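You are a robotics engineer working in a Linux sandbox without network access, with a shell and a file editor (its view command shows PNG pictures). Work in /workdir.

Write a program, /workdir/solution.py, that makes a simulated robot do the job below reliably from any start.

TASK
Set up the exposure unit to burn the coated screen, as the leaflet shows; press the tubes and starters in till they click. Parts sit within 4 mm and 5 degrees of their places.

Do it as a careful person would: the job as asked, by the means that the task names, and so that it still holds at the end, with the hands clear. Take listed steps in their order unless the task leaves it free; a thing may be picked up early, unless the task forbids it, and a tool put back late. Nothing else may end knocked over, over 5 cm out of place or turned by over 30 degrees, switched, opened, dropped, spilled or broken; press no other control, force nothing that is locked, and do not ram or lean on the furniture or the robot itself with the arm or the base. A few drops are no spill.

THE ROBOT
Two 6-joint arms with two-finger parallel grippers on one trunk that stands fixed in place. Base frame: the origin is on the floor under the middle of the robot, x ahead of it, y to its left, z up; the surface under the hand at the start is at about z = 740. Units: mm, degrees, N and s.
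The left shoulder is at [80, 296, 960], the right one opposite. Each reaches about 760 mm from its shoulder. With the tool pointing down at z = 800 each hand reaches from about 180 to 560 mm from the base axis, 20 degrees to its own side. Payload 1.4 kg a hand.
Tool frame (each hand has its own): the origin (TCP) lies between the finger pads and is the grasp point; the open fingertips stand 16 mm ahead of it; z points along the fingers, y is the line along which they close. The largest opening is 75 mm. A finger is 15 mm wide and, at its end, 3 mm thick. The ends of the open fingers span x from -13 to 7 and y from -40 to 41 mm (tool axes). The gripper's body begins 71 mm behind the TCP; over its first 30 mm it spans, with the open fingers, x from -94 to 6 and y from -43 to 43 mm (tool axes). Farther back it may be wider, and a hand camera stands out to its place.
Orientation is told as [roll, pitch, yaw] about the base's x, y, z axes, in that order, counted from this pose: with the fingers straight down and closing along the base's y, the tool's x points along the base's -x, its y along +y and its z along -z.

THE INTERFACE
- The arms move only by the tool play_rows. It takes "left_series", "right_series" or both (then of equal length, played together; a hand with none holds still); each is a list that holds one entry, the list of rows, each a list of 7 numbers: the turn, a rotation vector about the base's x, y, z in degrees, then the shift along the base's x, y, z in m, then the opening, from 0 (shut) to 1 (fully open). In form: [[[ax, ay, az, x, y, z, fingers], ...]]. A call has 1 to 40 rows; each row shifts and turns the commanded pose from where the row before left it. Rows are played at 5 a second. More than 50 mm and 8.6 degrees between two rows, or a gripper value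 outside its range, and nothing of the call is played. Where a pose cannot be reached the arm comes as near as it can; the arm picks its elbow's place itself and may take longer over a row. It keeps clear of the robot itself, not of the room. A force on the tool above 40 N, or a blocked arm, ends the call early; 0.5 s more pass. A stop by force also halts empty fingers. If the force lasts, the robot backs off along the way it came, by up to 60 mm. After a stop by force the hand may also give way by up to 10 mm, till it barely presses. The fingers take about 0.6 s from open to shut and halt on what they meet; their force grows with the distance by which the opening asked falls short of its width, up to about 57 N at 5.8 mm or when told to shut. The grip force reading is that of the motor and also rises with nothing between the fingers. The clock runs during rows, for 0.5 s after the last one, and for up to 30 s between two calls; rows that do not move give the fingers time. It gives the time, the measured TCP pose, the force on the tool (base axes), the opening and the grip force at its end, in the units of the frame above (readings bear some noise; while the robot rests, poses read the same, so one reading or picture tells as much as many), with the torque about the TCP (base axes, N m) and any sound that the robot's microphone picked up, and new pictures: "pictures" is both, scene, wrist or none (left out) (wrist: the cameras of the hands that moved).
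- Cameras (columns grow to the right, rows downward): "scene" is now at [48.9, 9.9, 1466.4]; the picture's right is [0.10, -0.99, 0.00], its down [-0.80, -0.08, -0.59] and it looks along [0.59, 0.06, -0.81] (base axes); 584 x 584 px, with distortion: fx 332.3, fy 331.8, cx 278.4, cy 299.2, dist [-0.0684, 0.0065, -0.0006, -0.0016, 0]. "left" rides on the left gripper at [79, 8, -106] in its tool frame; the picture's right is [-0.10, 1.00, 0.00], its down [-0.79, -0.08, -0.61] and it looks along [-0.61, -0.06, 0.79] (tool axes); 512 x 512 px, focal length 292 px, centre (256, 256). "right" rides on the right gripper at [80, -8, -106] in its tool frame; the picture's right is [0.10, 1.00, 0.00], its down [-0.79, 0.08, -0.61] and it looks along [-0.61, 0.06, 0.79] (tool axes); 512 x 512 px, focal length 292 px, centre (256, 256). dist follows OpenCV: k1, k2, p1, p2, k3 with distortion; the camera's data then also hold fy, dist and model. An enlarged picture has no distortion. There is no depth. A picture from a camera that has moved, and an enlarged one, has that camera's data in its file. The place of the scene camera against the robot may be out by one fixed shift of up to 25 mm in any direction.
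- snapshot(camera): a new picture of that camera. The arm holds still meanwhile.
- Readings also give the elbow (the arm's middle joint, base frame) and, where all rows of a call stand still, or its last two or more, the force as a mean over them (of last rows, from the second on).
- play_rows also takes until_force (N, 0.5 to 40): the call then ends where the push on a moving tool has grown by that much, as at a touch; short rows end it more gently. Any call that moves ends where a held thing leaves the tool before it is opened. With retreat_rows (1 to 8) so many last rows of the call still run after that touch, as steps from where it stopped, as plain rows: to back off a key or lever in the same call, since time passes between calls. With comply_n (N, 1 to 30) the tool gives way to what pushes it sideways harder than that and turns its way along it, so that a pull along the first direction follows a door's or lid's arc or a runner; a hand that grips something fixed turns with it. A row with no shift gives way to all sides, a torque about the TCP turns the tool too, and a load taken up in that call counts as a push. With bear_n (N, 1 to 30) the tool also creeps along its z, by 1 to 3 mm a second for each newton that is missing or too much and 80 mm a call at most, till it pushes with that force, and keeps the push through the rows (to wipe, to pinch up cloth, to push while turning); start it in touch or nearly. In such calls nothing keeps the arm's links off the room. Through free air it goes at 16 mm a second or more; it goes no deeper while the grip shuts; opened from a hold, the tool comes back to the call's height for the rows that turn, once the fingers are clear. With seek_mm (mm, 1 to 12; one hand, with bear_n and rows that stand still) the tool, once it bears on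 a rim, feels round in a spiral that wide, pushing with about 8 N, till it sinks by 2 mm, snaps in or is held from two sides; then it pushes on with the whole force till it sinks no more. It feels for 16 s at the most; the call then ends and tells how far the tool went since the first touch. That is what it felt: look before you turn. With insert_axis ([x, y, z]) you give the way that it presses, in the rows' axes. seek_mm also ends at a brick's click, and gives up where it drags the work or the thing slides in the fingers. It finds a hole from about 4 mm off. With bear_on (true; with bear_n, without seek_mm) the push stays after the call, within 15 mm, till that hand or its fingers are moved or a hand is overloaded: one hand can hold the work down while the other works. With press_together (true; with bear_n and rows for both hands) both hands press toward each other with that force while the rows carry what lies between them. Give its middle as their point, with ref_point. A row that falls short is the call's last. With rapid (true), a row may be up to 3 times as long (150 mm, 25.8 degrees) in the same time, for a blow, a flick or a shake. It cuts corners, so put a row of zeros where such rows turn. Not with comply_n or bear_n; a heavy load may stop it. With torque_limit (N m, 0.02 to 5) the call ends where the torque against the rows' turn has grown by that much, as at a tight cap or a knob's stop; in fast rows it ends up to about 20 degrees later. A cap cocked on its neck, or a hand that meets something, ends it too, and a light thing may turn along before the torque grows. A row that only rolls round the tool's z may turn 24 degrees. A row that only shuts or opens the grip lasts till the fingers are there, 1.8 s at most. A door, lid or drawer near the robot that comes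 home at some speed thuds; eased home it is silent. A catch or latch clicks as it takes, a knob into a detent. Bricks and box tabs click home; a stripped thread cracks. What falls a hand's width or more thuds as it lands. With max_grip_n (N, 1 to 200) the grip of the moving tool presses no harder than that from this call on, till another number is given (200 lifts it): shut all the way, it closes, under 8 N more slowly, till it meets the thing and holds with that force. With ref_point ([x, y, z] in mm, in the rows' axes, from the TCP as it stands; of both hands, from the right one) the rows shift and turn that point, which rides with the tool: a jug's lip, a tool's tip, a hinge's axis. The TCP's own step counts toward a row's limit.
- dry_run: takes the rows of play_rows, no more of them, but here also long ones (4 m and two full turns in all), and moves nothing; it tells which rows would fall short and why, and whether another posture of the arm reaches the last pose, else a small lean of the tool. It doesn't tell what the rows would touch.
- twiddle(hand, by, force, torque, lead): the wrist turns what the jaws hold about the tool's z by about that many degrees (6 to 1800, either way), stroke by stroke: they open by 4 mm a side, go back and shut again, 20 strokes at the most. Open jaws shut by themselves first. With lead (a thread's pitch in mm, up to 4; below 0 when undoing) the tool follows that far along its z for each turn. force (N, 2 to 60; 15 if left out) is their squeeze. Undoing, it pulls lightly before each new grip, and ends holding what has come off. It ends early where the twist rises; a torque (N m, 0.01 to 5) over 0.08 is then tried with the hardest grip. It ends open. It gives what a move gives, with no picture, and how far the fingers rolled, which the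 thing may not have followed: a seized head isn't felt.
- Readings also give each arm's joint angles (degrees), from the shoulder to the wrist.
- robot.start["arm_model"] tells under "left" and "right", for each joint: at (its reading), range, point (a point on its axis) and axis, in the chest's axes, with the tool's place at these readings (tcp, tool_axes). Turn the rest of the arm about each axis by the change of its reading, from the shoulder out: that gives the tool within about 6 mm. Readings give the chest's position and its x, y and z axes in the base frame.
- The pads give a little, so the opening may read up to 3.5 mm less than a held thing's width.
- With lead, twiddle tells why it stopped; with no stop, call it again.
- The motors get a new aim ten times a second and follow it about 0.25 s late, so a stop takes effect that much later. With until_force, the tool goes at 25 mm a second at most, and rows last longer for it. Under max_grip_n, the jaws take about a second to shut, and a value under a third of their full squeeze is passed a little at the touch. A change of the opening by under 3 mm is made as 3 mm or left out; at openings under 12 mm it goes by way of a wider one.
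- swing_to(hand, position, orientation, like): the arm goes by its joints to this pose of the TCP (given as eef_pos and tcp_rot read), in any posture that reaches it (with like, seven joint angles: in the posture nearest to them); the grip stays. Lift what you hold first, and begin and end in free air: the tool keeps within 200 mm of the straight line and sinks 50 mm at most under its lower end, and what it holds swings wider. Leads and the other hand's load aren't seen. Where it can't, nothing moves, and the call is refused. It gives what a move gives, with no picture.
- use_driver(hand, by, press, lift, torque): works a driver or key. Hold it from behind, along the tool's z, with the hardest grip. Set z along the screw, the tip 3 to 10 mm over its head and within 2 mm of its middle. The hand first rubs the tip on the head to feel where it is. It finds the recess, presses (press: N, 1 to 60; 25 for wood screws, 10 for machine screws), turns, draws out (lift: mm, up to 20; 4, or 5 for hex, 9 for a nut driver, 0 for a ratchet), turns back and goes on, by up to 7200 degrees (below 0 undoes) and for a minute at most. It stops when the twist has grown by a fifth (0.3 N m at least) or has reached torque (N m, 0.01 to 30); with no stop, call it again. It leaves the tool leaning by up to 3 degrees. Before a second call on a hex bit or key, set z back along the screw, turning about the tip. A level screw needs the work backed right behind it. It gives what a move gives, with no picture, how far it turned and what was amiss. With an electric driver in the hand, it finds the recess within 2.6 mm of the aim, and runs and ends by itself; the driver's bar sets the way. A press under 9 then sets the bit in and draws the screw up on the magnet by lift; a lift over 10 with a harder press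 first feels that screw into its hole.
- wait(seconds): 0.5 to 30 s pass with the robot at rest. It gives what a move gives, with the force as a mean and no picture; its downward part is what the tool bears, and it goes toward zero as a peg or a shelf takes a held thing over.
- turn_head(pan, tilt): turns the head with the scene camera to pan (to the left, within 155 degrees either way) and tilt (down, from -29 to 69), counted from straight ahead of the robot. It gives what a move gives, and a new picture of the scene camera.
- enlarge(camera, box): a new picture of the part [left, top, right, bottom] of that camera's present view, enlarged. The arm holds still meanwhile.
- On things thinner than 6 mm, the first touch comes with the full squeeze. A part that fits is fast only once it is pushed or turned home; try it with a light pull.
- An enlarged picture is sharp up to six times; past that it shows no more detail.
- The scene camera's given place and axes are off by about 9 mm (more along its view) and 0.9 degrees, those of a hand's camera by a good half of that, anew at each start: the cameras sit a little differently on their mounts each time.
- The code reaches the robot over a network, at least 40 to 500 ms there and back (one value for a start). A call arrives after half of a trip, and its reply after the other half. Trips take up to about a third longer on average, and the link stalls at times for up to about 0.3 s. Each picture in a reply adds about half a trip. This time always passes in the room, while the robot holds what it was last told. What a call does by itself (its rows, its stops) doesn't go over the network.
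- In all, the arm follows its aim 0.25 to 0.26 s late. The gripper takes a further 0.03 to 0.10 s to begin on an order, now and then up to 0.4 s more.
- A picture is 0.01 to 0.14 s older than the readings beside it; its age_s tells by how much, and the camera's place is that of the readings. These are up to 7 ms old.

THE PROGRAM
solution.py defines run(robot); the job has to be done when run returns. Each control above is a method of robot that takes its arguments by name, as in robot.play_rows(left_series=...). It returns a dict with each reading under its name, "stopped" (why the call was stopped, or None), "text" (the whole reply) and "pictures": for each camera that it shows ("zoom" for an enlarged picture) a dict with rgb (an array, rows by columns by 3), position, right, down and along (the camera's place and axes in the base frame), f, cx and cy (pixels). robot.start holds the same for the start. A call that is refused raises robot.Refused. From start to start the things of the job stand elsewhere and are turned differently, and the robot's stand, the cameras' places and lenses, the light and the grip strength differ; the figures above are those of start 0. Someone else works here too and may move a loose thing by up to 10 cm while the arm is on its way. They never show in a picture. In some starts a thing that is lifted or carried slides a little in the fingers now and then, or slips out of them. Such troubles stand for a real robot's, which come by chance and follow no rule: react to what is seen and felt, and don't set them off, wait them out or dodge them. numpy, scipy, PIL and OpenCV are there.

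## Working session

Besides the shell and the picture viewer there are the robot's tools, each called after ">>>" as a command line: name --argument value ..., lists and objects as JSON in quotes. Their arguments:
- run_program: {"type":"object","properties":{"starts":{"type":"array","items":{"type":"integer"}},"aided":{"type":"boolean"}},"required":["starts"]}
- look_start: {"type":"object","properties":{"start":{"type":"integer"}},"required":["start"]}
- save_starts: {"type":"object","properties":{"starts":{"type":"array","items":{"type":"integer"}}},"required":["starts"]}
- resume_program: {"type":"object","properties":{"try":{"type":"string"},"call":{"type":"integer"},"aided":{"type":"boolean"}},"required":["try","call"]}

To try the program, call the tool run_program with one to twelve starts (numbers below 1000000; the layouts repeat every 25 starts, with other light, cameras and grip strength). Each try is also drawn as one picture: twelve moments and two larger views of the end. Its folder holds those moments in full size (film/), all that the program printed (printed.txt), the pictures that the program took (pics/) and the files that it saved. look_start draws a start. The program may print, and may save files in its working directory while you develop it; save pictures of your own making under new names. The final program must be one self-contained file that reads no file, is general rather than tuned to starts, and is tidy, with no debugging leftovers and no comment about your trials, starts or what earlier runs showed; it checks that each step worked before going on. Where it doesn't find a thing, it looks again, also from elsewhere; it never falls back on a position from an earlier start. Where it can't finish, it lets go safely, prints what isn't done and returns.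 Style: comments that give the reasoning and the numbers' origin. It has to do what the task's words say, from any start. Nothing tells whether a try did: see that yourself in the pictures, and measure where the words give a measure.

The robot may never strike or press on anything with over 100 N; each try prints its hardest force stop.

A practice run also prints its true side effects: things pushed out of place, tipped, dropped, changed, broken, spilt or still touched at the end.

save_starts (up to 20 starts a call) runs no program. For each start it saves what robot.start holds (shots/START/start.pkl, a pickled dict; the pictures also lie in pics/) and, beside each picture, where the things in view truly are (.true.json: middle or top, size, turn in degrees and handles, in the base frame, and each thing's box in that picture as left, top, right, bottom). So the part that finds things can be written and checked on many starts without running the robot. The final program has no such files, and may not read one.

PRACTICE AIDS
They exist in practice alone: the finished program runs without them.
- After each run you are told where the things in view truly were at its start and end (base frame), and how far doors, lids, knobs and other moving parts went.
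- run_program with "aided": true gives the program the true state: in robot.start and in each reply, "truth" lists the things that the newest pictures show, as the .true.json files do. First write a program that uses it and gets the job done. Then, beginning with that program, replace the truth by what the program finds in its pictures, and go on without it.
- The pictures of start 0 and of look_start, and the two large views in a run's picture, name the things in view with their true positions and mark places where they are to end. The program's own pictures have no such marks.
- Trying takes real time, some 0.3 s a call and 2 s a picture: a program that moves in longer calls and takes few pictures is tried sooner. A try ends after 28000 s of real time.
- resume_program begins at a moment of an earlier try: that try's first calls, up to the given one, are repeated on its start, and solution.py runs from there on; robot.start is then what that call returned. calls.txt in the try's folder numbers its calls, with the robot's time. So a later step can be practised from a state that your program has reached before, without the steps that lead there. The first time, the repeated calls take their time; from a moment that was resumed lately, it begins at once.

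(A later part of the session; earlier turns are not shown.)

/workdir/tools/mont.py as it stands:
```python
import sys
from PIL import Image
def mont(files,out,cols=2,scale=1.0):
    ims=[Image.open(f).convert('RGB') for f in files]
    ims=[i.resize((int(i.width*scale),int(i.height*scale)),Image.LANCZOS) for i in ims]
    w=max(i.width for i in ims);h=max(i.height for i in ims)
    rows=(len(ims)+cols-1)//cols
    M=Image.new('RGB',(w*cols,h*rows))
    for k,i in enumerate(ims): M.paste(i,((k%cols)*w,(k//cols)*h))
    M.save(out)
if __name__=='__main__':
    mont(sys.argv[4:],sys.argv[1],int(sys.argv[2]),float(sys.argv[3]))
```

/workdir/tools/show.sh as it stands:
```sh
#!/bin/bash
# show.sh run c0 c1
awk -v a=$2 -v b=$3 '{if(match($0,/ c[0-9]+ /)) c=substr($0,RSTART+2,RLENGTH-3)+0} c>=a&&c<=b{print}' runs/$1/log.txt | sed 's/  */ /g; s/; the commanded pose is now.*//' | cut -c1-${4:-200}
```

```bash
cd /workdir && tools/show.sh 065_start88 300 400 220 | grep -v "miss \[" | head -150
```

```text
 l c300 t578 at [532.1 80.6 823.4] lag [ 2.4 2.2 -1.5] [ 0.3 0.5 -0.6 0.1 0. -0.1] sp47 F [-7. 3. -1.] w 19.6
 look56 left case True sc [0.58] n 1464 innov [ 0.7 0.6 -0.8 0.1 0.1 0.1] moved [ 0.1 0.1 -0. 0. 0. 0. ]
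 look56 left starter True sc [0.86] n 81 innov [1.2 0.4 0.4 0.4 0.4 0. ] moved [ 0.4 0.1 0. 0.1 0.2 -0. ]
 l c302 t580 at [532.3 83.5 804.4] lag [ 1.7 3.3 -1.4] [ 0.3 -0.1 0.7 -0.8 0.2 -0.2] sp48 F [-1. 0. 1.] w 19.6
 look57 left case True sc [0.55] n 1405 innov [ 0.3 0.6 -0.3 0. 0. 0.1] moved [ 0. 0. -0. 0. -0. 0.]
 look57 left starter True sc [0.91] n 77 innov [ 1.1 -0.3 0.4 0.3 0.3 -0. ] moved [ 0.3 -0.1 0. 0.1 0.1 -0. ]
 l c304 t582 at [530.4 86.5 796. ] lag [2.8 2. 3.1] [ 0.2 -0.3 -0.1 -0.1 0.5 -0.1] sp53 F [ 2. -2. -0.] w 19.6
 displacement 1.8 (1, 1, 0)
 l c305 t582 at [532.2 84.9 797.4] lag [2. 2.2 2.6] [ 0.3 -0.1 -0.5 0.4 0.1 -0.2] sp53 F [ 9. -4. -1.] w 19.6
 displacement 1.0 (1, 1, 0)
 l c306 t584 at [533.4 86.3 795.8] lag [ 0.1 0.9 -1.7] [ 0.1 0.5 -0.6 0.5 -0.1 -0.2] sp53 F [-0. 0. 2.] w 19.6
 l c307 t585 at [533.4 86. 790.9] lag [ 0.2 1.2 -2.8] [ 0.1 0.6 -0.5 0.3 -0.1 -0.2] sp54 F [-1. 1. 0.] w 19.6
 l c308 t586 at [533.5 85.2 790.4] lag [ 0.1 2. -8.3] [ 0.2 1.2 -0.3 -0.2 -0.1 -0.3] sp55 F [ 1. -1. 4.] w 19.6
>> feel . c308 18:19:26
 l c309 t588 at [531.1 85.6 789.9] lag [-0.9 1.7 -2.3] [ 0. 0.4 -0.2 0.4 0.3 -0.2] sp52 F [-9. 4. 1.] w 19.6
 l c310 t591 at [530.6 85.1 786.1] lag [-3.2 4.6 0.8] [ 0.2 -0.3 0.2 1.1 0.2 -0.3] sp55 F [ 4. -1. -1.] w 19.6
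 l c311 t593 at [531. 83.8 783.9] lag [-2.7 3.2 -5.9] [ 0.1 0.9 -0.5 0.8 0.1 -0.3] sp51 F [-3. 2. 1.] w 19.6
<< feel None
>> press . c311 18:19:35
 l c312 t594 at [531. 85.8 782.6] lag [-15.9 8.7 -22.1] [ 0.1 1.7 1.6 0.7 -0. -0.3] sp53 F [ 2. -1. 9.] w 19.6
 l c313 t595 at [531.1 86.2 782.8] lag [-25.6 12.2 -34. ] [ 0.1 3.1 1.6 2.1 -0.3 -0.2] sp54 F [ 6. -3. 8.] w 19.6
 l c314 t596 at [529.6 84.2 781.9] lag [-34. 18.2 -44.3] [ 0.4 4.2 1.9 2.9 -0.8 -0.4] sp55 F [-6. 3. 12.] w 19.6
 l c315 t597 at [529.8 85.6 781.3] lag [-47.8 22.4 -58. ] [ 0.2 5.5 2.7 3.8 -0.9 -0.3] sp55 F [ 2. -1. 15.] w 19.6
 l c316 t599 at [528.7 87.1 780.7] lag [-60.6 26.7 -70.8] [ 0.1 7. 3.3 4.6 -1.3 -0.1] sp55 F [-4. 2. 19.] w 19.6
 l c317 t600 at [529.2 86.1 780.5] lag [-62.4 28.2 -71.7] [ 0.2 7.2 3. 5.3 -1.3 -0.1] sp56 F [-0. -1. 20.] w 19.6
 l c318 t601 at [528.4 87.3 780.1] lag [-74.7 32.4 -82.7] [ 0.1 8.4 4.1 5.5 -1.5 -0.1] sp55 F [-4. 0. 22.] w 19.6
 l c319 t602 at [529.4 86.4 780.9] lag [-62.6 27.8 -72. ] [ 0.2 6.9 3.8 4.5 -1.4 -0.1] sp54 F [ 2. -1. 19.] w 19.6
 l c320 t603 at [526.2 88.2 777.7] lag [-87.2 37.6 -92. ] [ 0.2 9.4 5.3 5.7 -2. -0.1] sp54 F [-3. 1. 26.] w 19.6
 l c321 t604 at [529.2 86.8 780.2] lag [-62.4 27.4 -71.3] [ 0.2 6.5 4.5 3.8 -1.4 -0.1] sp53 F [-6. 2. 21.] w 19.6
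 l c322 t605 at [523.6 89.6 772.3] lag [-99.5 42.4 -97.3] [ 0.2 10.1 6.2 6.3 -2.3 -0.1] sp54 F [-0. -1. 28.] w 19.6 heard: snap
 l c323 t607 at [566.4 64. 786.8] lag [-33.1 22.9 -1.5] [ 0.6 -7.7 14.6 -3.5 0.6 1.6] sp28 F [-20. 9. -14.] w 19.6
<< press True
 home starter True [ 32.6 -26.1 4.7 -1.5 -2.7 -2.1]
 l c324 t609 at [583.7 47.6 770.5] lag [-16.3 15. 13.9] [ 0.5 -17. 31.4 -16.1 0.7 1.8] sp1 F [-13. 4. -10.] w 19.6
>> let_go . c324 18:19:58
 l c325 t610 at [658.8 18.4 866.3] lag [-91.4 44.2 -81.9] [ 0.2 -13.3 37. -2.9 -0.7 1.3] sp0 F [ 0. -0. -1.] w 30.7
 l c326 t612 at [658.9 18.5 866.4] lag [-79.7 27.6 -77.8] [-0.7 -0.5 10.3 12.6 -1.5 -0.1] sp0 F [ 0. -0. -1.] w 30.7 left hand out of reach, approached as far as the arm can: row 1 (row 1: the arm is stretched; short by 
!! let_go Blocked('the left arm fell short') 
!! lower Blocked('the left arm fell short') 
!! carry Blocked('the left arm fell short') 
!! advance Blocked('the left arm fell short') 
>> advance 2 c326 18:20:00
<< advance True
CHECKPOINT 326
>> advance 0 c326 18:20:00
>> overviews c326 18:20:00
<< overviews .
>> carry Leg(right 16.2 last=False lean 0) case c326 18:20:05
>> grip Leg(right 16.2 last=False lean 0) c326 18:20:05
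 l c327 t622 at [ 311.8 389.2 1220.1] lag [ -7.7 -0.9 -16.4] [ 0.3 -2.1 5. -0.6 -0.3 -1.6] sp51 F [ 1. -1. 1.] w 30.7
 l c328 t623 at [ 311.8 389.2 1220.1] lag [ -7.7 -0.9 -16.4] [ 0.3 -2.1 5. -0.6 -0.3 -1.6] sp51 F [ 1. -0. -0.] w 30.7
 l c329 t624 at [ 300.3 387.5 1202.4] lag [1. 0.3 1.2] [-0.1 0.4 -0.7 0.3 0.2 0.2] sp62 F [2. 0. 5.] w 30.7
 r c330 t630 at [ 526.8 -396.4 825.7] lag [ 0.3 -1.1 -0.2] [-0.1 0. -0. -0.1 0.1 0.2] sp58 F [-9. 0. -1.] w 30.7
 look58 right starter True sc [0.92] n 217 innov [ 0.2 0.2 0.5 -0.2 0.3 0.2] moved [ 0.1 0.1 0.2 -0.1 0.1 0.1]
 displacement 0.3
 r c332 t632 at [ 527.3 -395.5 800.5] lag [-0.6 -0.4 -3.4] [-0.1 0.1 0.6 -0.7 0.1 0.2] sp61 F [-0. 0. 1.] w 30.7
 look59 right starter True sc [0.92] n 214 innov [ 0. 0. -0.1 -0.3 0.1 0. ] moved [ 0. 0. -0.1 -0.1 0. 0. ]
 displacement 0.3
 r c334 t633 at [ 525.9 -394.8 786.4] lag [-0.1 -0.7 -2.7] [-0.1 0.3 0.2 -0.4 -0.1 0.2] sp65 F [-4. 0. 2.] w 30.7
 r c335 t634 at [ 526.9 -394.9 780.1] lag [-0.4 -1. -2.8] [-0.1 0.3 0.1 -0.3 -0.1 0.3] sp65 F [0. 0. 1.] w 30.7
 r c336 t635 at [ 526.7 -395.9 773.8] lag [-0.4 -0.5 -1.6] [-0.1 0.3 -0.1 0.1 0.1 0.1] sp66 F [ 0. -1. 1.] w 30.7
 r c337 t638 at [ 526.6 -396.3 773.3] lag [-0.3 -0.1 -1.1] [-0. 0.1 -0. -0. 0.1 0.1] sp65 F [1. 0. 0.] w 20.0
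<< grip True
>> lift c337 18:20:22
 r c338 t639 at [ 521.5 -395.2 787.2] lag [ 4.5 -1.5 6.6] [-0.2 -0.4 -0.9 0.4 0.1 0.1] sp64 F [-7. 1. -1.] w 20.0
 r c339 t640 at [ 526.8 -397. 807.5] lag [ 3.5 -0.8 4.7] [-0.1 -0.2 -0.7 0.2 0.2 0. ] sp61 F [-9. 1. -0.] w 20.0
<< lift None
>> lower None c339 18:20:25
 r c340 t646 at [ 377.6 -398.4 798.3] lag [ 3. -3.3 2.7] [-0.2 0.1 -0.9 0.7 -0.2 -0.5] sp226 F [ 1. -0. -1.] w 20.0
 r c341 t647 at [ 379.4 -401.9 792.3] lag [-0. -1.1 -1.8] [ 0.1 0.6 -0.6 0.6 -0.5 -0.8] sp227 F [-2. 1. 2.] w 20.0
 r c342 t648 at [ 374.7 -400.7 782.7] lag [ 1.6 -0. -0.7] [ 0.3 0.5 -0.7 0.6 -0.3 -0.4] sp229 F [-4. 3. 2.] w 20.0
 displacement 2.0 (1, 1, 0)
 r c343 t649 at [ 376.2 -400. 780.3] lag [ 1.7 0.3 -0.7] [ 0.2 0.6 -0.7 0.5 -0.1 -0.2] sp230 F [-1. -1. 0.] w 20.0
 displacement 0.4 (1, 1, 0)
 r c344 t650 at [ 376.2 -400.7 774.7] lag [ 1.9 1.3 -0.7] [ 0.5 0.4 -0.6 0.4 -0.3 -0.4] sp230 F [-2. 2. 2.] w 20.0
 r c345 t651 at [ 376.9 -399.6 772.2] lag [ 1.3 0.2 -1.3] [ 0.2 0.5 -0.5 0.2 -0.2 -0.3] sp230 F [-0. 1. 1.] w 20.0
 r c346 t652 at [ 376.8 -400.1 772.2] lag [-0.1 0.4 -1.9] [-0. 0.5 -0.1 -0. 0.1 -0.1] sp230 F [ 0. -0. 2.] w 20.0
>> let_go . c346 18:20:38
 r c347 t654 at [ 377.1 -399.9 772.3] lag [-0.4 0.2 -2. ] [ 0.1 0.4 -0.1 -0. -0.1 -0.3] sp230 F [-1. 1. 1.] w 31.1
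 r c348 t655 at [ 372.5 -398.8 787. ] lag [ 3.9 -1.4 4.6] [ 0.1 -0.3 -1. 1. -0.1 -0.4] sp229 F [-0. -0. -1.] w 31.1
 r c349 t656 at [ 372.7 -399.1 817.5] lag [ 3.3 -1. 4.4] [ 0.1 -0.2 -0.9 0.8 -0.1 -0.3] sp221 F [ 2. -1. -1.] w 31.1
<< let_go None
<< lower None
 look60 right starter True sc [0.88] n 211 innov [-1.7 0.5 -2.6 0.2 -0.1 0.6] moved [-0.7 0.3 -1.3 0.2 -0.1 0.6]
<< carry False
<< advance False
>> advance 0 c350 18:20:42
>> overviews c350 18:20:42
<< overviews .
>> carry Leg(right 10.7 last=False lean 55) case c350 18:20:45
>> grip Leg(right 10.7 last=False lean 55) c350 18:20:45
 r c351 t662 at [ 356.1 -421. 815.7] lag [ 1.7 -1.9 0.7] [-0.1 0.3 -0.7 0.5 0.1 -0. ] sp207 F [-1. 3. 1.] w 31.1
 look61 right starter True sc [0.91] n 218 innov [-1.8 0.3 -1. -0.7 0.6 0.1] moved [-0.4 0.1 -0.3 -0.4 0.2 0. ]
 displacement 0.6
 r c353 t664 at [ 360. -416. 786.8] lag [ 0.1 1.2 -0.3] [ 0.2 0.2 -0.3 0.6 -0.1 -0.5] sp214 F [-2. 1. 4.] w 31.1
 look62 right starter True sc [0.92] n 221 innov [ 0.3 2. -0.3 -0.1 0.1 0.3] moved [ 0.1 0.4 -0.1 0.1 -0. 0.1]
 displacement 0.8
 r c355 t665 at [ 359.1 -407.1 776.3] lag [ 1.6 -0. -0.1] [ 0.3 0.1 -0.5 0.5 -0.3 -0.9] sp218 F [-0. 0. 2.] w 31.1
 r c356 t666 at [ 362.6 -406.2 770. ] lag [ 0.9 -0.4 -0.1] [ 0.2 0.2 -0.8 1.1 -0.5 -0.5] sp219 F [-0. 0. 0.] w 31.1
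 r c357 t667 at [ 361.4 -404.6 764.3] lag [ 2.3 -1.2 0.9] [ 0.3 -0.1 -0.6 0.5 -0.5 -0.6] sp218 F [-1. 0. 1.] w 31.1
 r c358 t670 at [ 362.4 -404.9 763.8] lag [ 1.3 -0.9 1.4] [ 0.1 -0. -0.8 1.1 -0.3 -0.2] sp219 F [-0. 0. -0.] w 20.0
<< grip True
>> lift c358 18:20:55
 r c359 t671 at [ 362.3 -404.5 784.1] lag [ 2.1 -1.3 3. ] [ 0.2 -0.5 -0.5 0.7 -0.4 -0.5] sp218 F [ 1. -1. -3.] w 20.0
 r c360 t672 at [ 362.1 -403.7 795.9] lag [ 2. -2.3 3.2] [ 0. -0.5 -0.5 0.6 -0.2 -0.3] sp218 F [ 1. -2. -3.] w 20.0
<< lift None
>> lower None c360 18:20:58
 r c361 t681 at [351.1 -76.4 877.1] lag [ 11.5 14.4 -60.9] [ 0.2 17.1 -0.1 -17.3 -0.6 0.3] sp298 F [ 0. -1. 3.] w 20.0
 r c362 t683 at [360.9 -63. 814.6] lag [1.7 1. 1.6] [ 0.1 0.1 -0.2 -0.4 -0.6 0.2] sp298 F [-2. -1. 0.] w 20.0
 r c363 t684 at [361.2 -62.4 804.9] lag [ 1.4 -1.4 0.1] [-0.2 0.2 0.2 -0.8 -0.2 0.5] sp299 F [ 3. 2. -2.] w 20.0
 r c364 t685 at [360.9 -63.9 800.3] lag [ 1.5 -2.4 -0.8] [-0.4 0.2 0. -0.1 -0. -0.1] sp302 F [-2. -1. 2.] w 20.0
 displacement 1.0 (1, 1, 0)
 r c365 t687 at [360.7 -65.5 791.2] lag [ 1.8 -1.6 -1.8] [-0.4 0.5 -0.1 -0.4 -0. -0.3] sp302 F [-1. -1. 2.] w 20.0
 r c366 t688 at [362.3 -64.4 791.1] lag [ 0.3 -2.7 -4.7] [-0.3 0.8 -0.1 0. 0.1 -0.2] sp302 F [-1. -1. 2.] w 19.6
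 r c367 t689 at [362.4 -63.3 792. ] lag [1.1 2. 0.6] [ 0.1 0.2 -0.3 -0.2 -0.2 -0.5] sp301 F [ 1. 2. -2.] w 19.6
>> let_go . c367 18:21:15
 r c368 t690 at [361.4 -62.2 791.9] lag [2.1 0.9 0.7] [-0.1 0.3 -0.3 -0.2 -0.3 -0.3] sp301 F [0. 0. 0.] w 30.7
 r c369 t692 at [352.3 -59.9 809.5] lag [ 1.4 -0.2 2.8] [ 0.1 -0.3 -0.3 0.5 -0.8 -0.5] sp303 F [ 1. -1. -1.] w 30.7
 r c370 t693 at [338.6 -58.4 836.9] lag [ 0.1 -1.6 2. ] [ 0. -0.5 0.2 0.3 -0.5 -0.4] sp304 F [ 2. 1. -4.] w 30.7
<< let_go None
<< lower None
 look63 right starter True sc [0.83] n 223 innov [ 1.8 2. 0.2 0.6 0.5 -0.1] moved [0.8 1. 0.2 0.5 0.5 0. ]
<< carry False
<< advance False
>> advance 0 c371 18:21:18
>> overviews c371 18:21:18
<< overviews .
>> carry Leg(left 1.6 last=True lean 20) case c371 18:21:19
>> grip Leg(left 1.6 last=True lean 20) c371 18:21:19
 r c372 t700 at [ 297.3 -385.7 1202. ] lag [ 0.7 -2.2 2.1] [-0.7 0.4 -0.7 0.1 0.6 0.3] sp63 F [-1. 1. -2.] w 30.7
 l c373 t706 at [379.9 -62.8 821.6] lag [ 0.1 -1.5 -1.7] [-0. 0.3 -0.1 -0.3 -0.3 -0.1] sp66 F [-6. 7. 0.] w 30.7
 look64 left starter True sc [0.87] n 213 innov [-0.1 0.1 0.4 -0.9 -0.2 0.1] moved [-0. 0. 0.1 -0.4 -0.1 0. ]
 displacement 0.2
 l c375 t708 at [381.9 -68.7 794.9] lag [ 0.1 0.4 -3.4] [ 0.1 0.4 0.1 -0.4 -0.2 -0. ] sp69 F [-3. 3. 2.] w 30.7
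 look65 left starter True sc [0.85] n 199 innov [ 0. -0.5 -0.3 -0.2 0.3 0.2] moved [ 0. -0.1 -0. -0.1 0.1 0. ]
 displacement 0.2
 l c377 t709 at [382.8 -68.4 781.1] lag [ 0. -0.5 -0.9] [-0.1 0.4 -0.6 0.4 0.1 0.1] sp71 F [ 1. -2. 1.] w 30.7
 l c378 t710 at [382.8 -68.9 774.8] lag [ 0.6 -1.8 0.3] [-0.2 0.1 -0.3 -0.1 0.3 0.2] sp69 F [ 1. -1. 1.] w 30.7
 l c379 t711 at [383.8 -71.8 772.7] lag [ 0.6 -0.7 -1.5] [-0.1 0.1 0.2 -0.6 0.2 0.3] sp68 F [-2. 1. 0.] w 30.7
 l c380 t712 at [385.8 -72.3 771.7] lag [-1.5 0.7 -2.1] [-0.1 0. 0.4 -0.3 0.1 0.4] sp68 F [ 2. -2. -0.] w 30.7
 l c381 t715 at [384.5 -72.4 770.8] lag [-0. 0.7 -0.9] [ 0. 0.1 -0. 0.1 0.2 0.2] sp69 F [ 1. -0. 1.] w 20.0
<< grip True
>> lift c381 18:21:34
 l c382 t716 at [380.9 -69. 783.4] lag [ 2.3 -2.8 7.5] [-0. -0.7 -0.5 0.3 0.1 0.3] sp68 F [ 1. -0. 0.] w 20.0
 l c383 t718 at [385. -72.8 803.6] lag [ 1.5 -2. 6.8] [-0.1 -0.7 -0.3 0.2 0.1 0.2] sp64 F [-1. 1. -1.] w 20.0
 look66 left starter True sc [0.79, 0.8] n 183 innov [ 0.5 0.2 0.3 -0.4 -0. -0. ] moved [ 0.5 0.1 0.3 -0.4 -0. -0. ]
<< lift None
>> lower case c384 18:21:37
 l c385 t722 at [529. 126. 824.] lag [ 0.2 0.8 -4.1] [-0. 0.7 -0.3 0. 0.4 0.4] sp53 F [-3. -0. 2.] w 20.0
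 look67 left case False sc [0.08] n 1254 innov [-0.5 -0.7 0.4 -0.1 0.2 0.3] moved [0. 0. 0. 0. 0. 0.]
```

```bash
cd /workdir && grep -n " c32[0-6] " runs/065_start88/log.txt; sed -n 318,328p runs/065_start88/calls.txt; grep -n " c277 " runs/065_start84/log.txt; grep -h "heard: snap" runs/065*/log.txt | sed 's/.*heard/heard/' | sort | uniq -c; grep -h "push" runs/065*/log.txt | awk '{print $2}' | sort -n | uniq -c
```

```text
668:    l c320 t603 at [526.2  88.2 777.7] lag [-87.2  37.6 -92. ] [ 0.2  9.4  5.3  5.7 -2.  -0.1] sp54 F [-3.  1. 26.] w 19.6
670:    l c321 t604 at [529.2  86.8 780.2] lag [-62.4  27.4 -71.3] [ 0.2  6.5  4.5  3.8 -1.4 -0.1] sp53 F [-6.  2. 21.] w 19.6
671:    l c322 t605 at [523.6  89.6 772.3] lag [-99.5  42.4 -97.3] [ 0.2 10.1  6.2  6.3 -2.3 -0.1] sp54 F [-0. -1. 28.] w 19.6 heard: snap
673:    l c323 t607 at [566.4  64.  786.8] lag [-33.1  22.9  -1.5] [ 0.6 -7.7 14.6 -3.5  0.6  1.6] sp28 F [-20.   9. -14.] w 19.6
677:    l c324 t609 at [583.7  47.6 770.5] lag [-16.3  15.   13.9] [  0.5 -17.   31.4 -16.1   0.7   1.8] sp1 F [-13.   4. -10.] w 19.6
679:>> let_go . c324 18:19:58
680:    l c325 t610 at [658.8  18.4 866.3] lag [-91.4  44.2 -81.9] [  0.2 -13.3  37.   -2.9  -0.7   1.3] sp0 F [ 0. -0. -1.] w 30.7
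681:    l c326 t612 at [658.9  18.5 866.4] lag [-79.7  27.6 -77.8] [-0.7 -0.5 10.3 12.6 -1.5 -0.1] sp0 F [ 0. -0. -1.] w 30.7 left hand out of reach, approached as far as the arm can: row 1 (row 1: the arm is stretched; short by 12.0 mm and 2.0 degrees)
686:>> advance 2 c326 18:20:00
689:>> advance 0 c326 18:20:00
690:>> overviews c326 18:20:00
692:>> carry Leg(right 16.2 last=False lean 0) case c326 18:20:05
693:>> grip Leg(right 16.2 last=False lean 0) c326 18:20:05
318 600.7 s play_rows
319 601.9 s play_rows
320 603.0 s play_rows
321 604.0 s play_rows
322 605.1 s play_rows
323 606.9 s play_rows
324 608.8 s play_rows
325 610.5 s play_rows
326 611.5 s play_rows
327 622.0 s play_rows
328 623.0 s play_rows
573:    l c277 t432 at [ 369.4 -190.8  797.2] lag [ -1.6  -5.7 -14.2] [-0.6  2.6 -1.6 -0.6  0.6  0.4] sp90 F [0. 0. 0.] w 30.8 stopped in row 2 (left hand): the force on the tool passed its limit at 40 N (the readings are from after the stop); the commanded pose is now the measured one
577:>> empty_hand c277 18:17:52
     69 heard: snap
      2 heard: snap stopped in row 1 (left hand): the arm was blocked; the commanded pose is now the measured one
      1 heard: snap stopped in row 1 (right hand): the arm was blocked; the commanded pose is now the measured one
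     72 0
     71 6
     66 9
     64 12
     57 16
     46 20
     21 24
     12 28
      3 32
```

```bash
cd /workdir && python tools/mont.py v/a.png 3 1 runs/065_start84/ov/049.jpg runs/065_start84/ov/050.jpg runs/065_start84/ov/053.jpg; ls runs/065_start84/film
```

```text
00_0s.png
01_37s.png
02_91s.png
03_139s.png
04_190s.png
05_266s.png
06_340s.png
07_474s.png
08_650s.png
09_808s.png
10_945s.png
11_1036s.png
```

View /workdir/v/a.png

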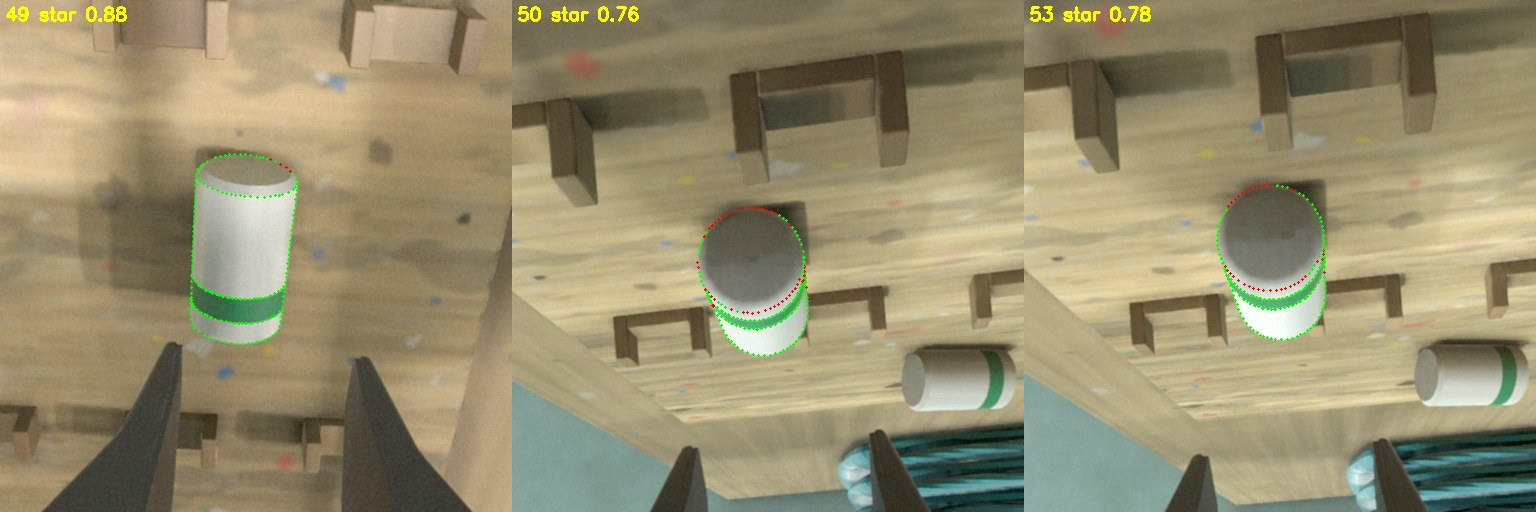

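```bash
cd /workdir && ls && wc -l src/* && cat src/60_robot.py
```

```text
dev
pics
runs
shots
solution.py
src
start0
tools
v
     8 src/00_head.py
   125 src/10_geometry.py
    97 src/20_model.py
   130 src/30_shapes.py
    85 src/35_kinds.py
   224 src/40_vision.py
   112 src/50_finding.py
   290 src/60_robot.py
   244 src/70_world.py
   314 src/80_planning.py
   340 src/90_job.py
  1969 total
# ------------------------------------------------------------------------------------------------
# The robot. Its readings and its cameras' places are off by millimetres and degrees, so one Kalman
# filter holds these errors together with the poses of all things, and every picture corrects both.
# ------------------------------------------------------------------------------------------------

class Belief:
    def __init__(self):
        self.x, self.P = np.zeros(0), np.zeros((0, 0))

    def add(self, cov):
        """New unknowns; gives their slots in the state."""
        self.x, self.P = np.r_[self.x, np.zeros(len(cov))], block_diag(self.P, cov)
        return np.arange(len(self.x) - len(cov), len(self.x))

    def fade(self, slots, keep, cov):
        """Keep that share of some unknowns and add fresh doubt to them."""
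        self.x[slots] *= keep
        self.P[slots] *= keep
        self.P[:, slots] *= keep
        self.P[np.ix_(slots, slots)] += cov

    def expect(self, measure):
        """The pose that measure(state) should have, and its slopes along all unknowns."""
        poses = measure(self.x + .01 * np.eye(len(self.x) + 1, len(self.x), -1))
        return poses[0], gap(poses[1:], poses[0]).T / .01

    def surprise(self, slopes, noise, info, pull):
        """The square of how many standard deviations a measured pose would move what is expected."""
        cov = slopes @ self.P @ slopes.T + noise
        weights = np.linalg.solve(np.eye(6) + info @ cov, pull)
        return weights @ cov @ weights

    def learn(self, slopes, noise, info, pull):
        """Take in a measured pose that comes as normal equations, which may be singular."""
        gain = self.P @ slopes.T @ inv(np.eye(6) + info @ (slopes @ self.P @ slopes.T + noise))
        self.x = self.x + gain @ pull
        self.P = self.P - gain @ info @ slopes @ self.P
        self.P = (self.P + self.P.T) / 2


class Thing:
    """Something that lies on the table, or rides on a carrier: an arm or another thing."""

    def __init__(self, belief, kind):
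        self.belief, self.kind, self.model, self.slots = belief, kind, kind.model, belief.add(np.eye(6))
        self.carrier, self.base, self.lost, self.lifted, self.clicked = None, None, True, False, False
        self.tried = []  # the grips that have been tried since a move of it last went well

    def put(self, T, cov, carrier=None):
        frame = carrier.pose() if carrier else np.eye(4)
        self.carrier, self.base, self.lost = carrier, inv(frame) @ T, False
        self.belief.fade(self.slots, 0, np.zeros((6, 6)))
        self.doubt(cov)

    def known(self):
        return not self.lost and (not isinstance(self.carrier, Thing) or self.carrier.known())

    def imagined(self, T):
        """A stand-in that lies at T, for planning ahead."""
        twin = copy.copy(self)
        twin.carrier, twin.base = None, nudge(T, -self.belief.x[self.slots])
        return twin

    def doubt(self, cov):
        cov = self.unspun(cov)
        self.belief.fade(self.slots, 1, turned(cov, self.carrier.pose()[:3, :3].T) if self.carrier else cov)

    def unspun(self, cov):
        """A covariance without the spin of a round thing, which no picture can tell."""
        axis = self.pose()[:3, 2] * self.kind.round
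        keep = block_diag(np.eye(3), np.eye(3) - np.outer(axis, axis))
        return keep @ cov @ keep

    def freedom(self):
        """How it may have moved unnoticed: pushed over the table, slid in the fingers, or within its seat."""
        if self.carrier is None:
            lean = max(3, 250 / self.model.radius)  # about half of what a board's edge gives
            return spread(10, 10, 3, lean, lean, 8) if self.kind in PARTS else spread(10, 10, 0, 0, 0, 4)
        return self.unspun(spread(4, 4, 4, 7, 7, 7)) if isinstance(self.carrier, Arm) else spread(1, 1, .1, .1, .1, .7)

    def pose(self, x=None):
        x = self.belief.x if x is None else x
        local = nudge(self.base, x[..., self.slots])
        return self.carrier.pose(x) @ local if self.carrier else local


class Eye:
    """A camera. correction(state) carries its given pose into its true one."""

    def __init__(self, robot, belief, name):
        self.robot, self.belief, self.name = robot, belief, name
        self.lens = robot.start['pictures'][name]

    def camera(self, view=None):
        """Its true pose, or that of a view made of what it sees now."""
        return self.correction(self.belief.x) @ (view or self).given

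    def picture(self, points, margin=0.):
        """A view that is enlarged, up to four times, on the points and so many mm around them."""
        lens, size = self.lens, len(self.lens['rgb'])
        seen = apply(inv(self.camera()), points)
        depth = np.maximum(seen[:, 2:], 30)
        flat = np.clip(seen[:, :2] / depth, -1.2, 1.2)
        k1, k2 = lens.get('dist', (0, 0))[:2]
        squared = (flat ** 2).sum(1, keepdims=True)
        pixels = (lens['cx'], lens['cy']) + lens['f'] * flat * (1 + k1 * squared + k2 * squared ** 2)
        low, high = (pixels - margin * lens['f'] / depth).min(0), (pixels + margin * lens['f'] / depth).max(0)
        low, high = np.clip([low, high], 0, size)
        least = max(size / 8, 56 * lens['f'] / depth.mean())  # no pixel finer than the models are true, 0.2 mm
        half = min(max((high - low).max() / 2, least), size / 2)
        if half > .45 * size:
            return View(self.robot.snapshot(camera=self.name)['pictures'][self.name])
        middle = np.clip((low + high) / 2, half, size - half)
        box = np.r_[middle - half, middle + half].tolist()
        return View(self.robot.enlarge(camera=self.name, box=box)['pictures']['zoom'])


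class Head(Eye):
    def __init__(self, robot, belief):
        super().__init__(robot, belief, 'scene')
        self.given = View(self.lens).given
        self.offset = belief.add(spread(12, 12, 12))  # the one fixed shift of up to 25 mm
        self.mount = belief.add(spread(5, 5, 8, .6, .6, .6))

    def correction(self, x):
        mount = nudge(np.eye(4), x[..., self.mount])
        return pose(p=x[..., self.offset]) @ self.given @ mount @ inv(self.given)

    def face(self, pan, tilt):
        view = View(self.robot.turn_head(pan=float(pan), tilt=float(tilt))['pictures']['scene'])
        self.given = view.given
        return view


class Arm(Eye):
    """An arm with its gripper and camera. It is told true poses, and works out what to command.

    The readings are off mainly by a fixed angle in each joint, the most in the wrist, in such a
    way that the TCP is about right in the middle of the arm's own half of the table. What that
    leaves unexplained is the play: about 1 mm and 0.3 degrees that change as the arm moves on.
    """
    PLAY = spread(1.2, 1.2, 1.2, .35, .35, .35)
    STIFFNESS = np.array([80, 80, 80, 10, 10, 10])  # N m per radian: force readings over the joints' lag

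    def __init__(self, robot, belief, name):
        super().__init__(robot, belief, name)
        self.side = 1 if name == 'left' else -1
        self.middle = inverse(self.side, shift(420, 250 * self.side, 800) @ DOWN)[0]
        self.parked = np.array([20. * self.side, -15, -20, -10, 0, 0])  # out of the scene camera's view and the other's way
        self.zeros = belief.add(spread(1, 1, 1.3, 2.7, 1.7, 2.4))
        self.offset = belief.add(spread(4, 4, 4))
        self.mount = belief.add(spread(3.5, 3.5, 5, .35, .35, .35))
        self.play = belief.add(self.PLAY)
        self.reading = self.command = self.read(robot.start)
        self.seat = inv(self.reading) @ View(self.lens).given  # of the camera on the tool
        self.lag = np.zeros(6)  # of the joints behind their command, in free air
        self.halts = np.inf  # how many in free air have shown where the command is, since the robot last changed it
        self.opening, self.held = 75., None
        self.note(robot.start)

    def read(self, reply):
        R = Rotation.from_euler('xyz', reply[self.name + '_tcp_rot'], degrees=True).as_matrix()
        return pose(R @ DOWN[:3, :3], reply[self.name + '_eef_pos'])

    def note(self, reply):
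        """Take over the readings of a reply; the play is new after some 150 mm or 40 degrees."""
        before, self.reading = self.reading, self.read(reply)
        step = gap(self.reading, before)
        keep = np.exp(-(1 + norm(step[:3])) / 150 - norm(step[3:]) / 40)
        self.belief.fade(self.play, keep, (1 - keep ** 2) * self.PLAY)
        self.angles, self.given = inverse(self.side, self.reading)[0], self.reading @ self.seat
        self.astray = np.abs(np.multiply(reply[self.name + '_joint angles'][:2], (-self.side, 1)) - self.angles[:2]).max() > 5
        self.width, self.force = reply[self.name + '_width'], np.array(reply[self.name + '_force'])
        if self.held and self.held.kind.clicks and 'snap' in reply['text'].partition('heard:')[2]:
            self.held.clicked = True

    def drift(self, x):
        """The shift that goes with the joints' errors."""
        erring = forward(self.side, self.middle + x[..., self.zeros])
        return x[..., self.offset] + x[..., self.play[:3]] + forward(self.side, self.middle)[:3, 3] - erring[..., :3, 3]

    def pose(self, x=None, angles=None):
        """The tool's true pose, now or at other readings of the joints."""
        x = self.belief.x if x is None else x
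        T = forward(self.side, (self.angles if angles is None else angles) + x[..., self.zeros])
        return nudge(T, np.concatenate([self.drift(x), x[..., self.play[3:]]], -1))

    def angles_for(self, T):
        """What the joints read when the tool truly is at T, and the reach to spare there."""
        x = self.belief.x
        angles, spare = inverse(self.side, nudge(T, -np.r_[self.drift(x), x[self.play[3:]]]))
        return angles - x[self.zeros], spare

    def correction(self, x):
        return self.pose(x) @ self.seat @ nudge(np.eye(4), x[..., self.mount]) @ inv(self.given)

    def send(self, commands, speed=45, rest=0, **options):
        """Move the command through these poses, so many mm a row, and stay for some rows."""
        rows = []
        for command in commands:
            step, self.command = gap(command, self.command), command
            count = int(stride(step) / speed) + 1
            rows += [np.r_[step[3:] / count, step[:3] / count / 1000, self.opening / 75].tolist()] * count
        rows += [[0.] * 6 + [self.opening / 75]] * rest
        for i in range(0, len(rows), 40):
            reply = self.robot.play_rows(**{self.name + '_series': [rows[i:i + 40]]}, **options)
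            self.note(reply)
            short = commands and 'out of reach' in reply['text']
            if reply['stopped'] or short:  # a stop sets the command to what is read just then, which a load shifts by 20 mm
                self.command, self.halts = self.reading, 0
            if self.held and self.width < 3:
                self.held.lost, self.held = True, None
                raise Trouble(f'something has slipped out of the {self.name} hand')
            if reply['stopped'] or short:
                raise Blocked(f'the {self.name} arm ' + ('was stopped' if reply['stopped'] else 'fell short'))

    def unwind(self):
        """Park by the joints. No rows lead back from a posture that is astray: elbow down, or reaching backward."""
        T = forward(self.side, self.parked)
        angles = Rotation.from_matrix(T[:3, :3] @ DOWN[:3, :3]).as_euler('xyz', degrees=True)
        self.note(self.robot.swing_to(hand=self.name, position=T[:3, 3].tolist(), orientation=angles.tolist(),
                                      like=[-20, -15, 0, 70, 80, 90, 0]))
        self.command, self.lag, self.halts = T, np.zeros(6), 1

    def aim(self, angles):
        """The command for these readings of the joints; it leads by what they lagged before.

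        Where the elbow has to stay more bent, upper arm and wrist each make up for half of that.
        """
        angles = angles + self.lag
        angles = angles + np.maximum(LOWEST[2] + 1 - angles[..., 2:3], 0) * (0, -.5, 1, -.5, 0, 0)
        return forward(self.side, np.clip(angles, LOWEST + 1, HIGHEST - 1))

    def levers(self, angles, point=(0, 0, 0)):
        """How a point on the tool shifts with each joint, in m per radian."""
        places = apply(forward(self.side, angles + .01 * np.eye(7, 6, -1)), [point])[:, 0]
        return (places[1:] - places[0]) / np.radians(10)

    def follow(self, angles, speed=45, free=True):
        """Go through these readings of the joints. Where that ends in free air, the lag is measured anew."""
        self.send(list(self.aim(angles)), speed)
        if not free:
            return
        if np.abs(self.levers(self.angles) @ self.force).max() > 7:  # friction and the heaviest part read as 4.5 N m
            raise Blocked(f'the {self.name} arm is held up')
        if not self.halts:
            self.send([], rest=1)
            self.command, self.lag, self.halts = self.reading, np.zeros(6), 1
            self.send([self.aim(angles[-1])], speed)
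        if not self.held:  # on average, the empty arm comes to rest right at its command
            self.halts += 1
            self.command = nudge(self.command, gap(self.reading, self.command) / self.halts)
        self.lag = inverse(self.side, self.command)[0] - self.angles

    def move(self, T, speed=20, free=True):
        self.follow([self.angles_for(T)[0]], speed, free)

    def bearing(self, T, force, point=(0, 0, 0)):
        """The command to bear straight down at T: each soft joint is to go on by the angle that gives its torque."""
        angles = self.angles_for(T)[0]
        return self.aim(angles - np.degrees(self.levers(angles, point)[:, 2] * force / self.STIFFNESS))

    def push(self, T, force):
        """Bear down at T, in single rapid rows; this may end as Blocked.

        The command leads by 4 to 10 mm for each newton. The robot takes three rows without headway,
        or a lead of 120 mm, for a blocked arm; it then eases off, but has pressed for half a second.
        """
        lead = stride(gap(self.bearing(T, 20), self.bearing(T, 0))) / 20
        if force * lead > 105:
            self.send([self.bearing(T, 105 / lead)], 149, rapid=True)
        self.send([self.bearing(T, min(force, 245 / lead))], 149, rapid=True)

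    def open(self, width):
        """The fingers need 0.6 s for their whole way and may start 0.5 s late."""
        if abs(min(width, 75) - self.opening) >= 3:
            self.opening = float(min(width, 75))
            self.send([], rest=3)

    def shut(self, squeeze):
        self.opening = 0.
        self.send([], rest=6, max_grip_n=squeeze)


class Trouble(Exception):
    """A step has gone wrong in a way that a fresh look and another try may mend."""


class Blocked(Trouble):
    """An arm has met something that does not give way."""
```

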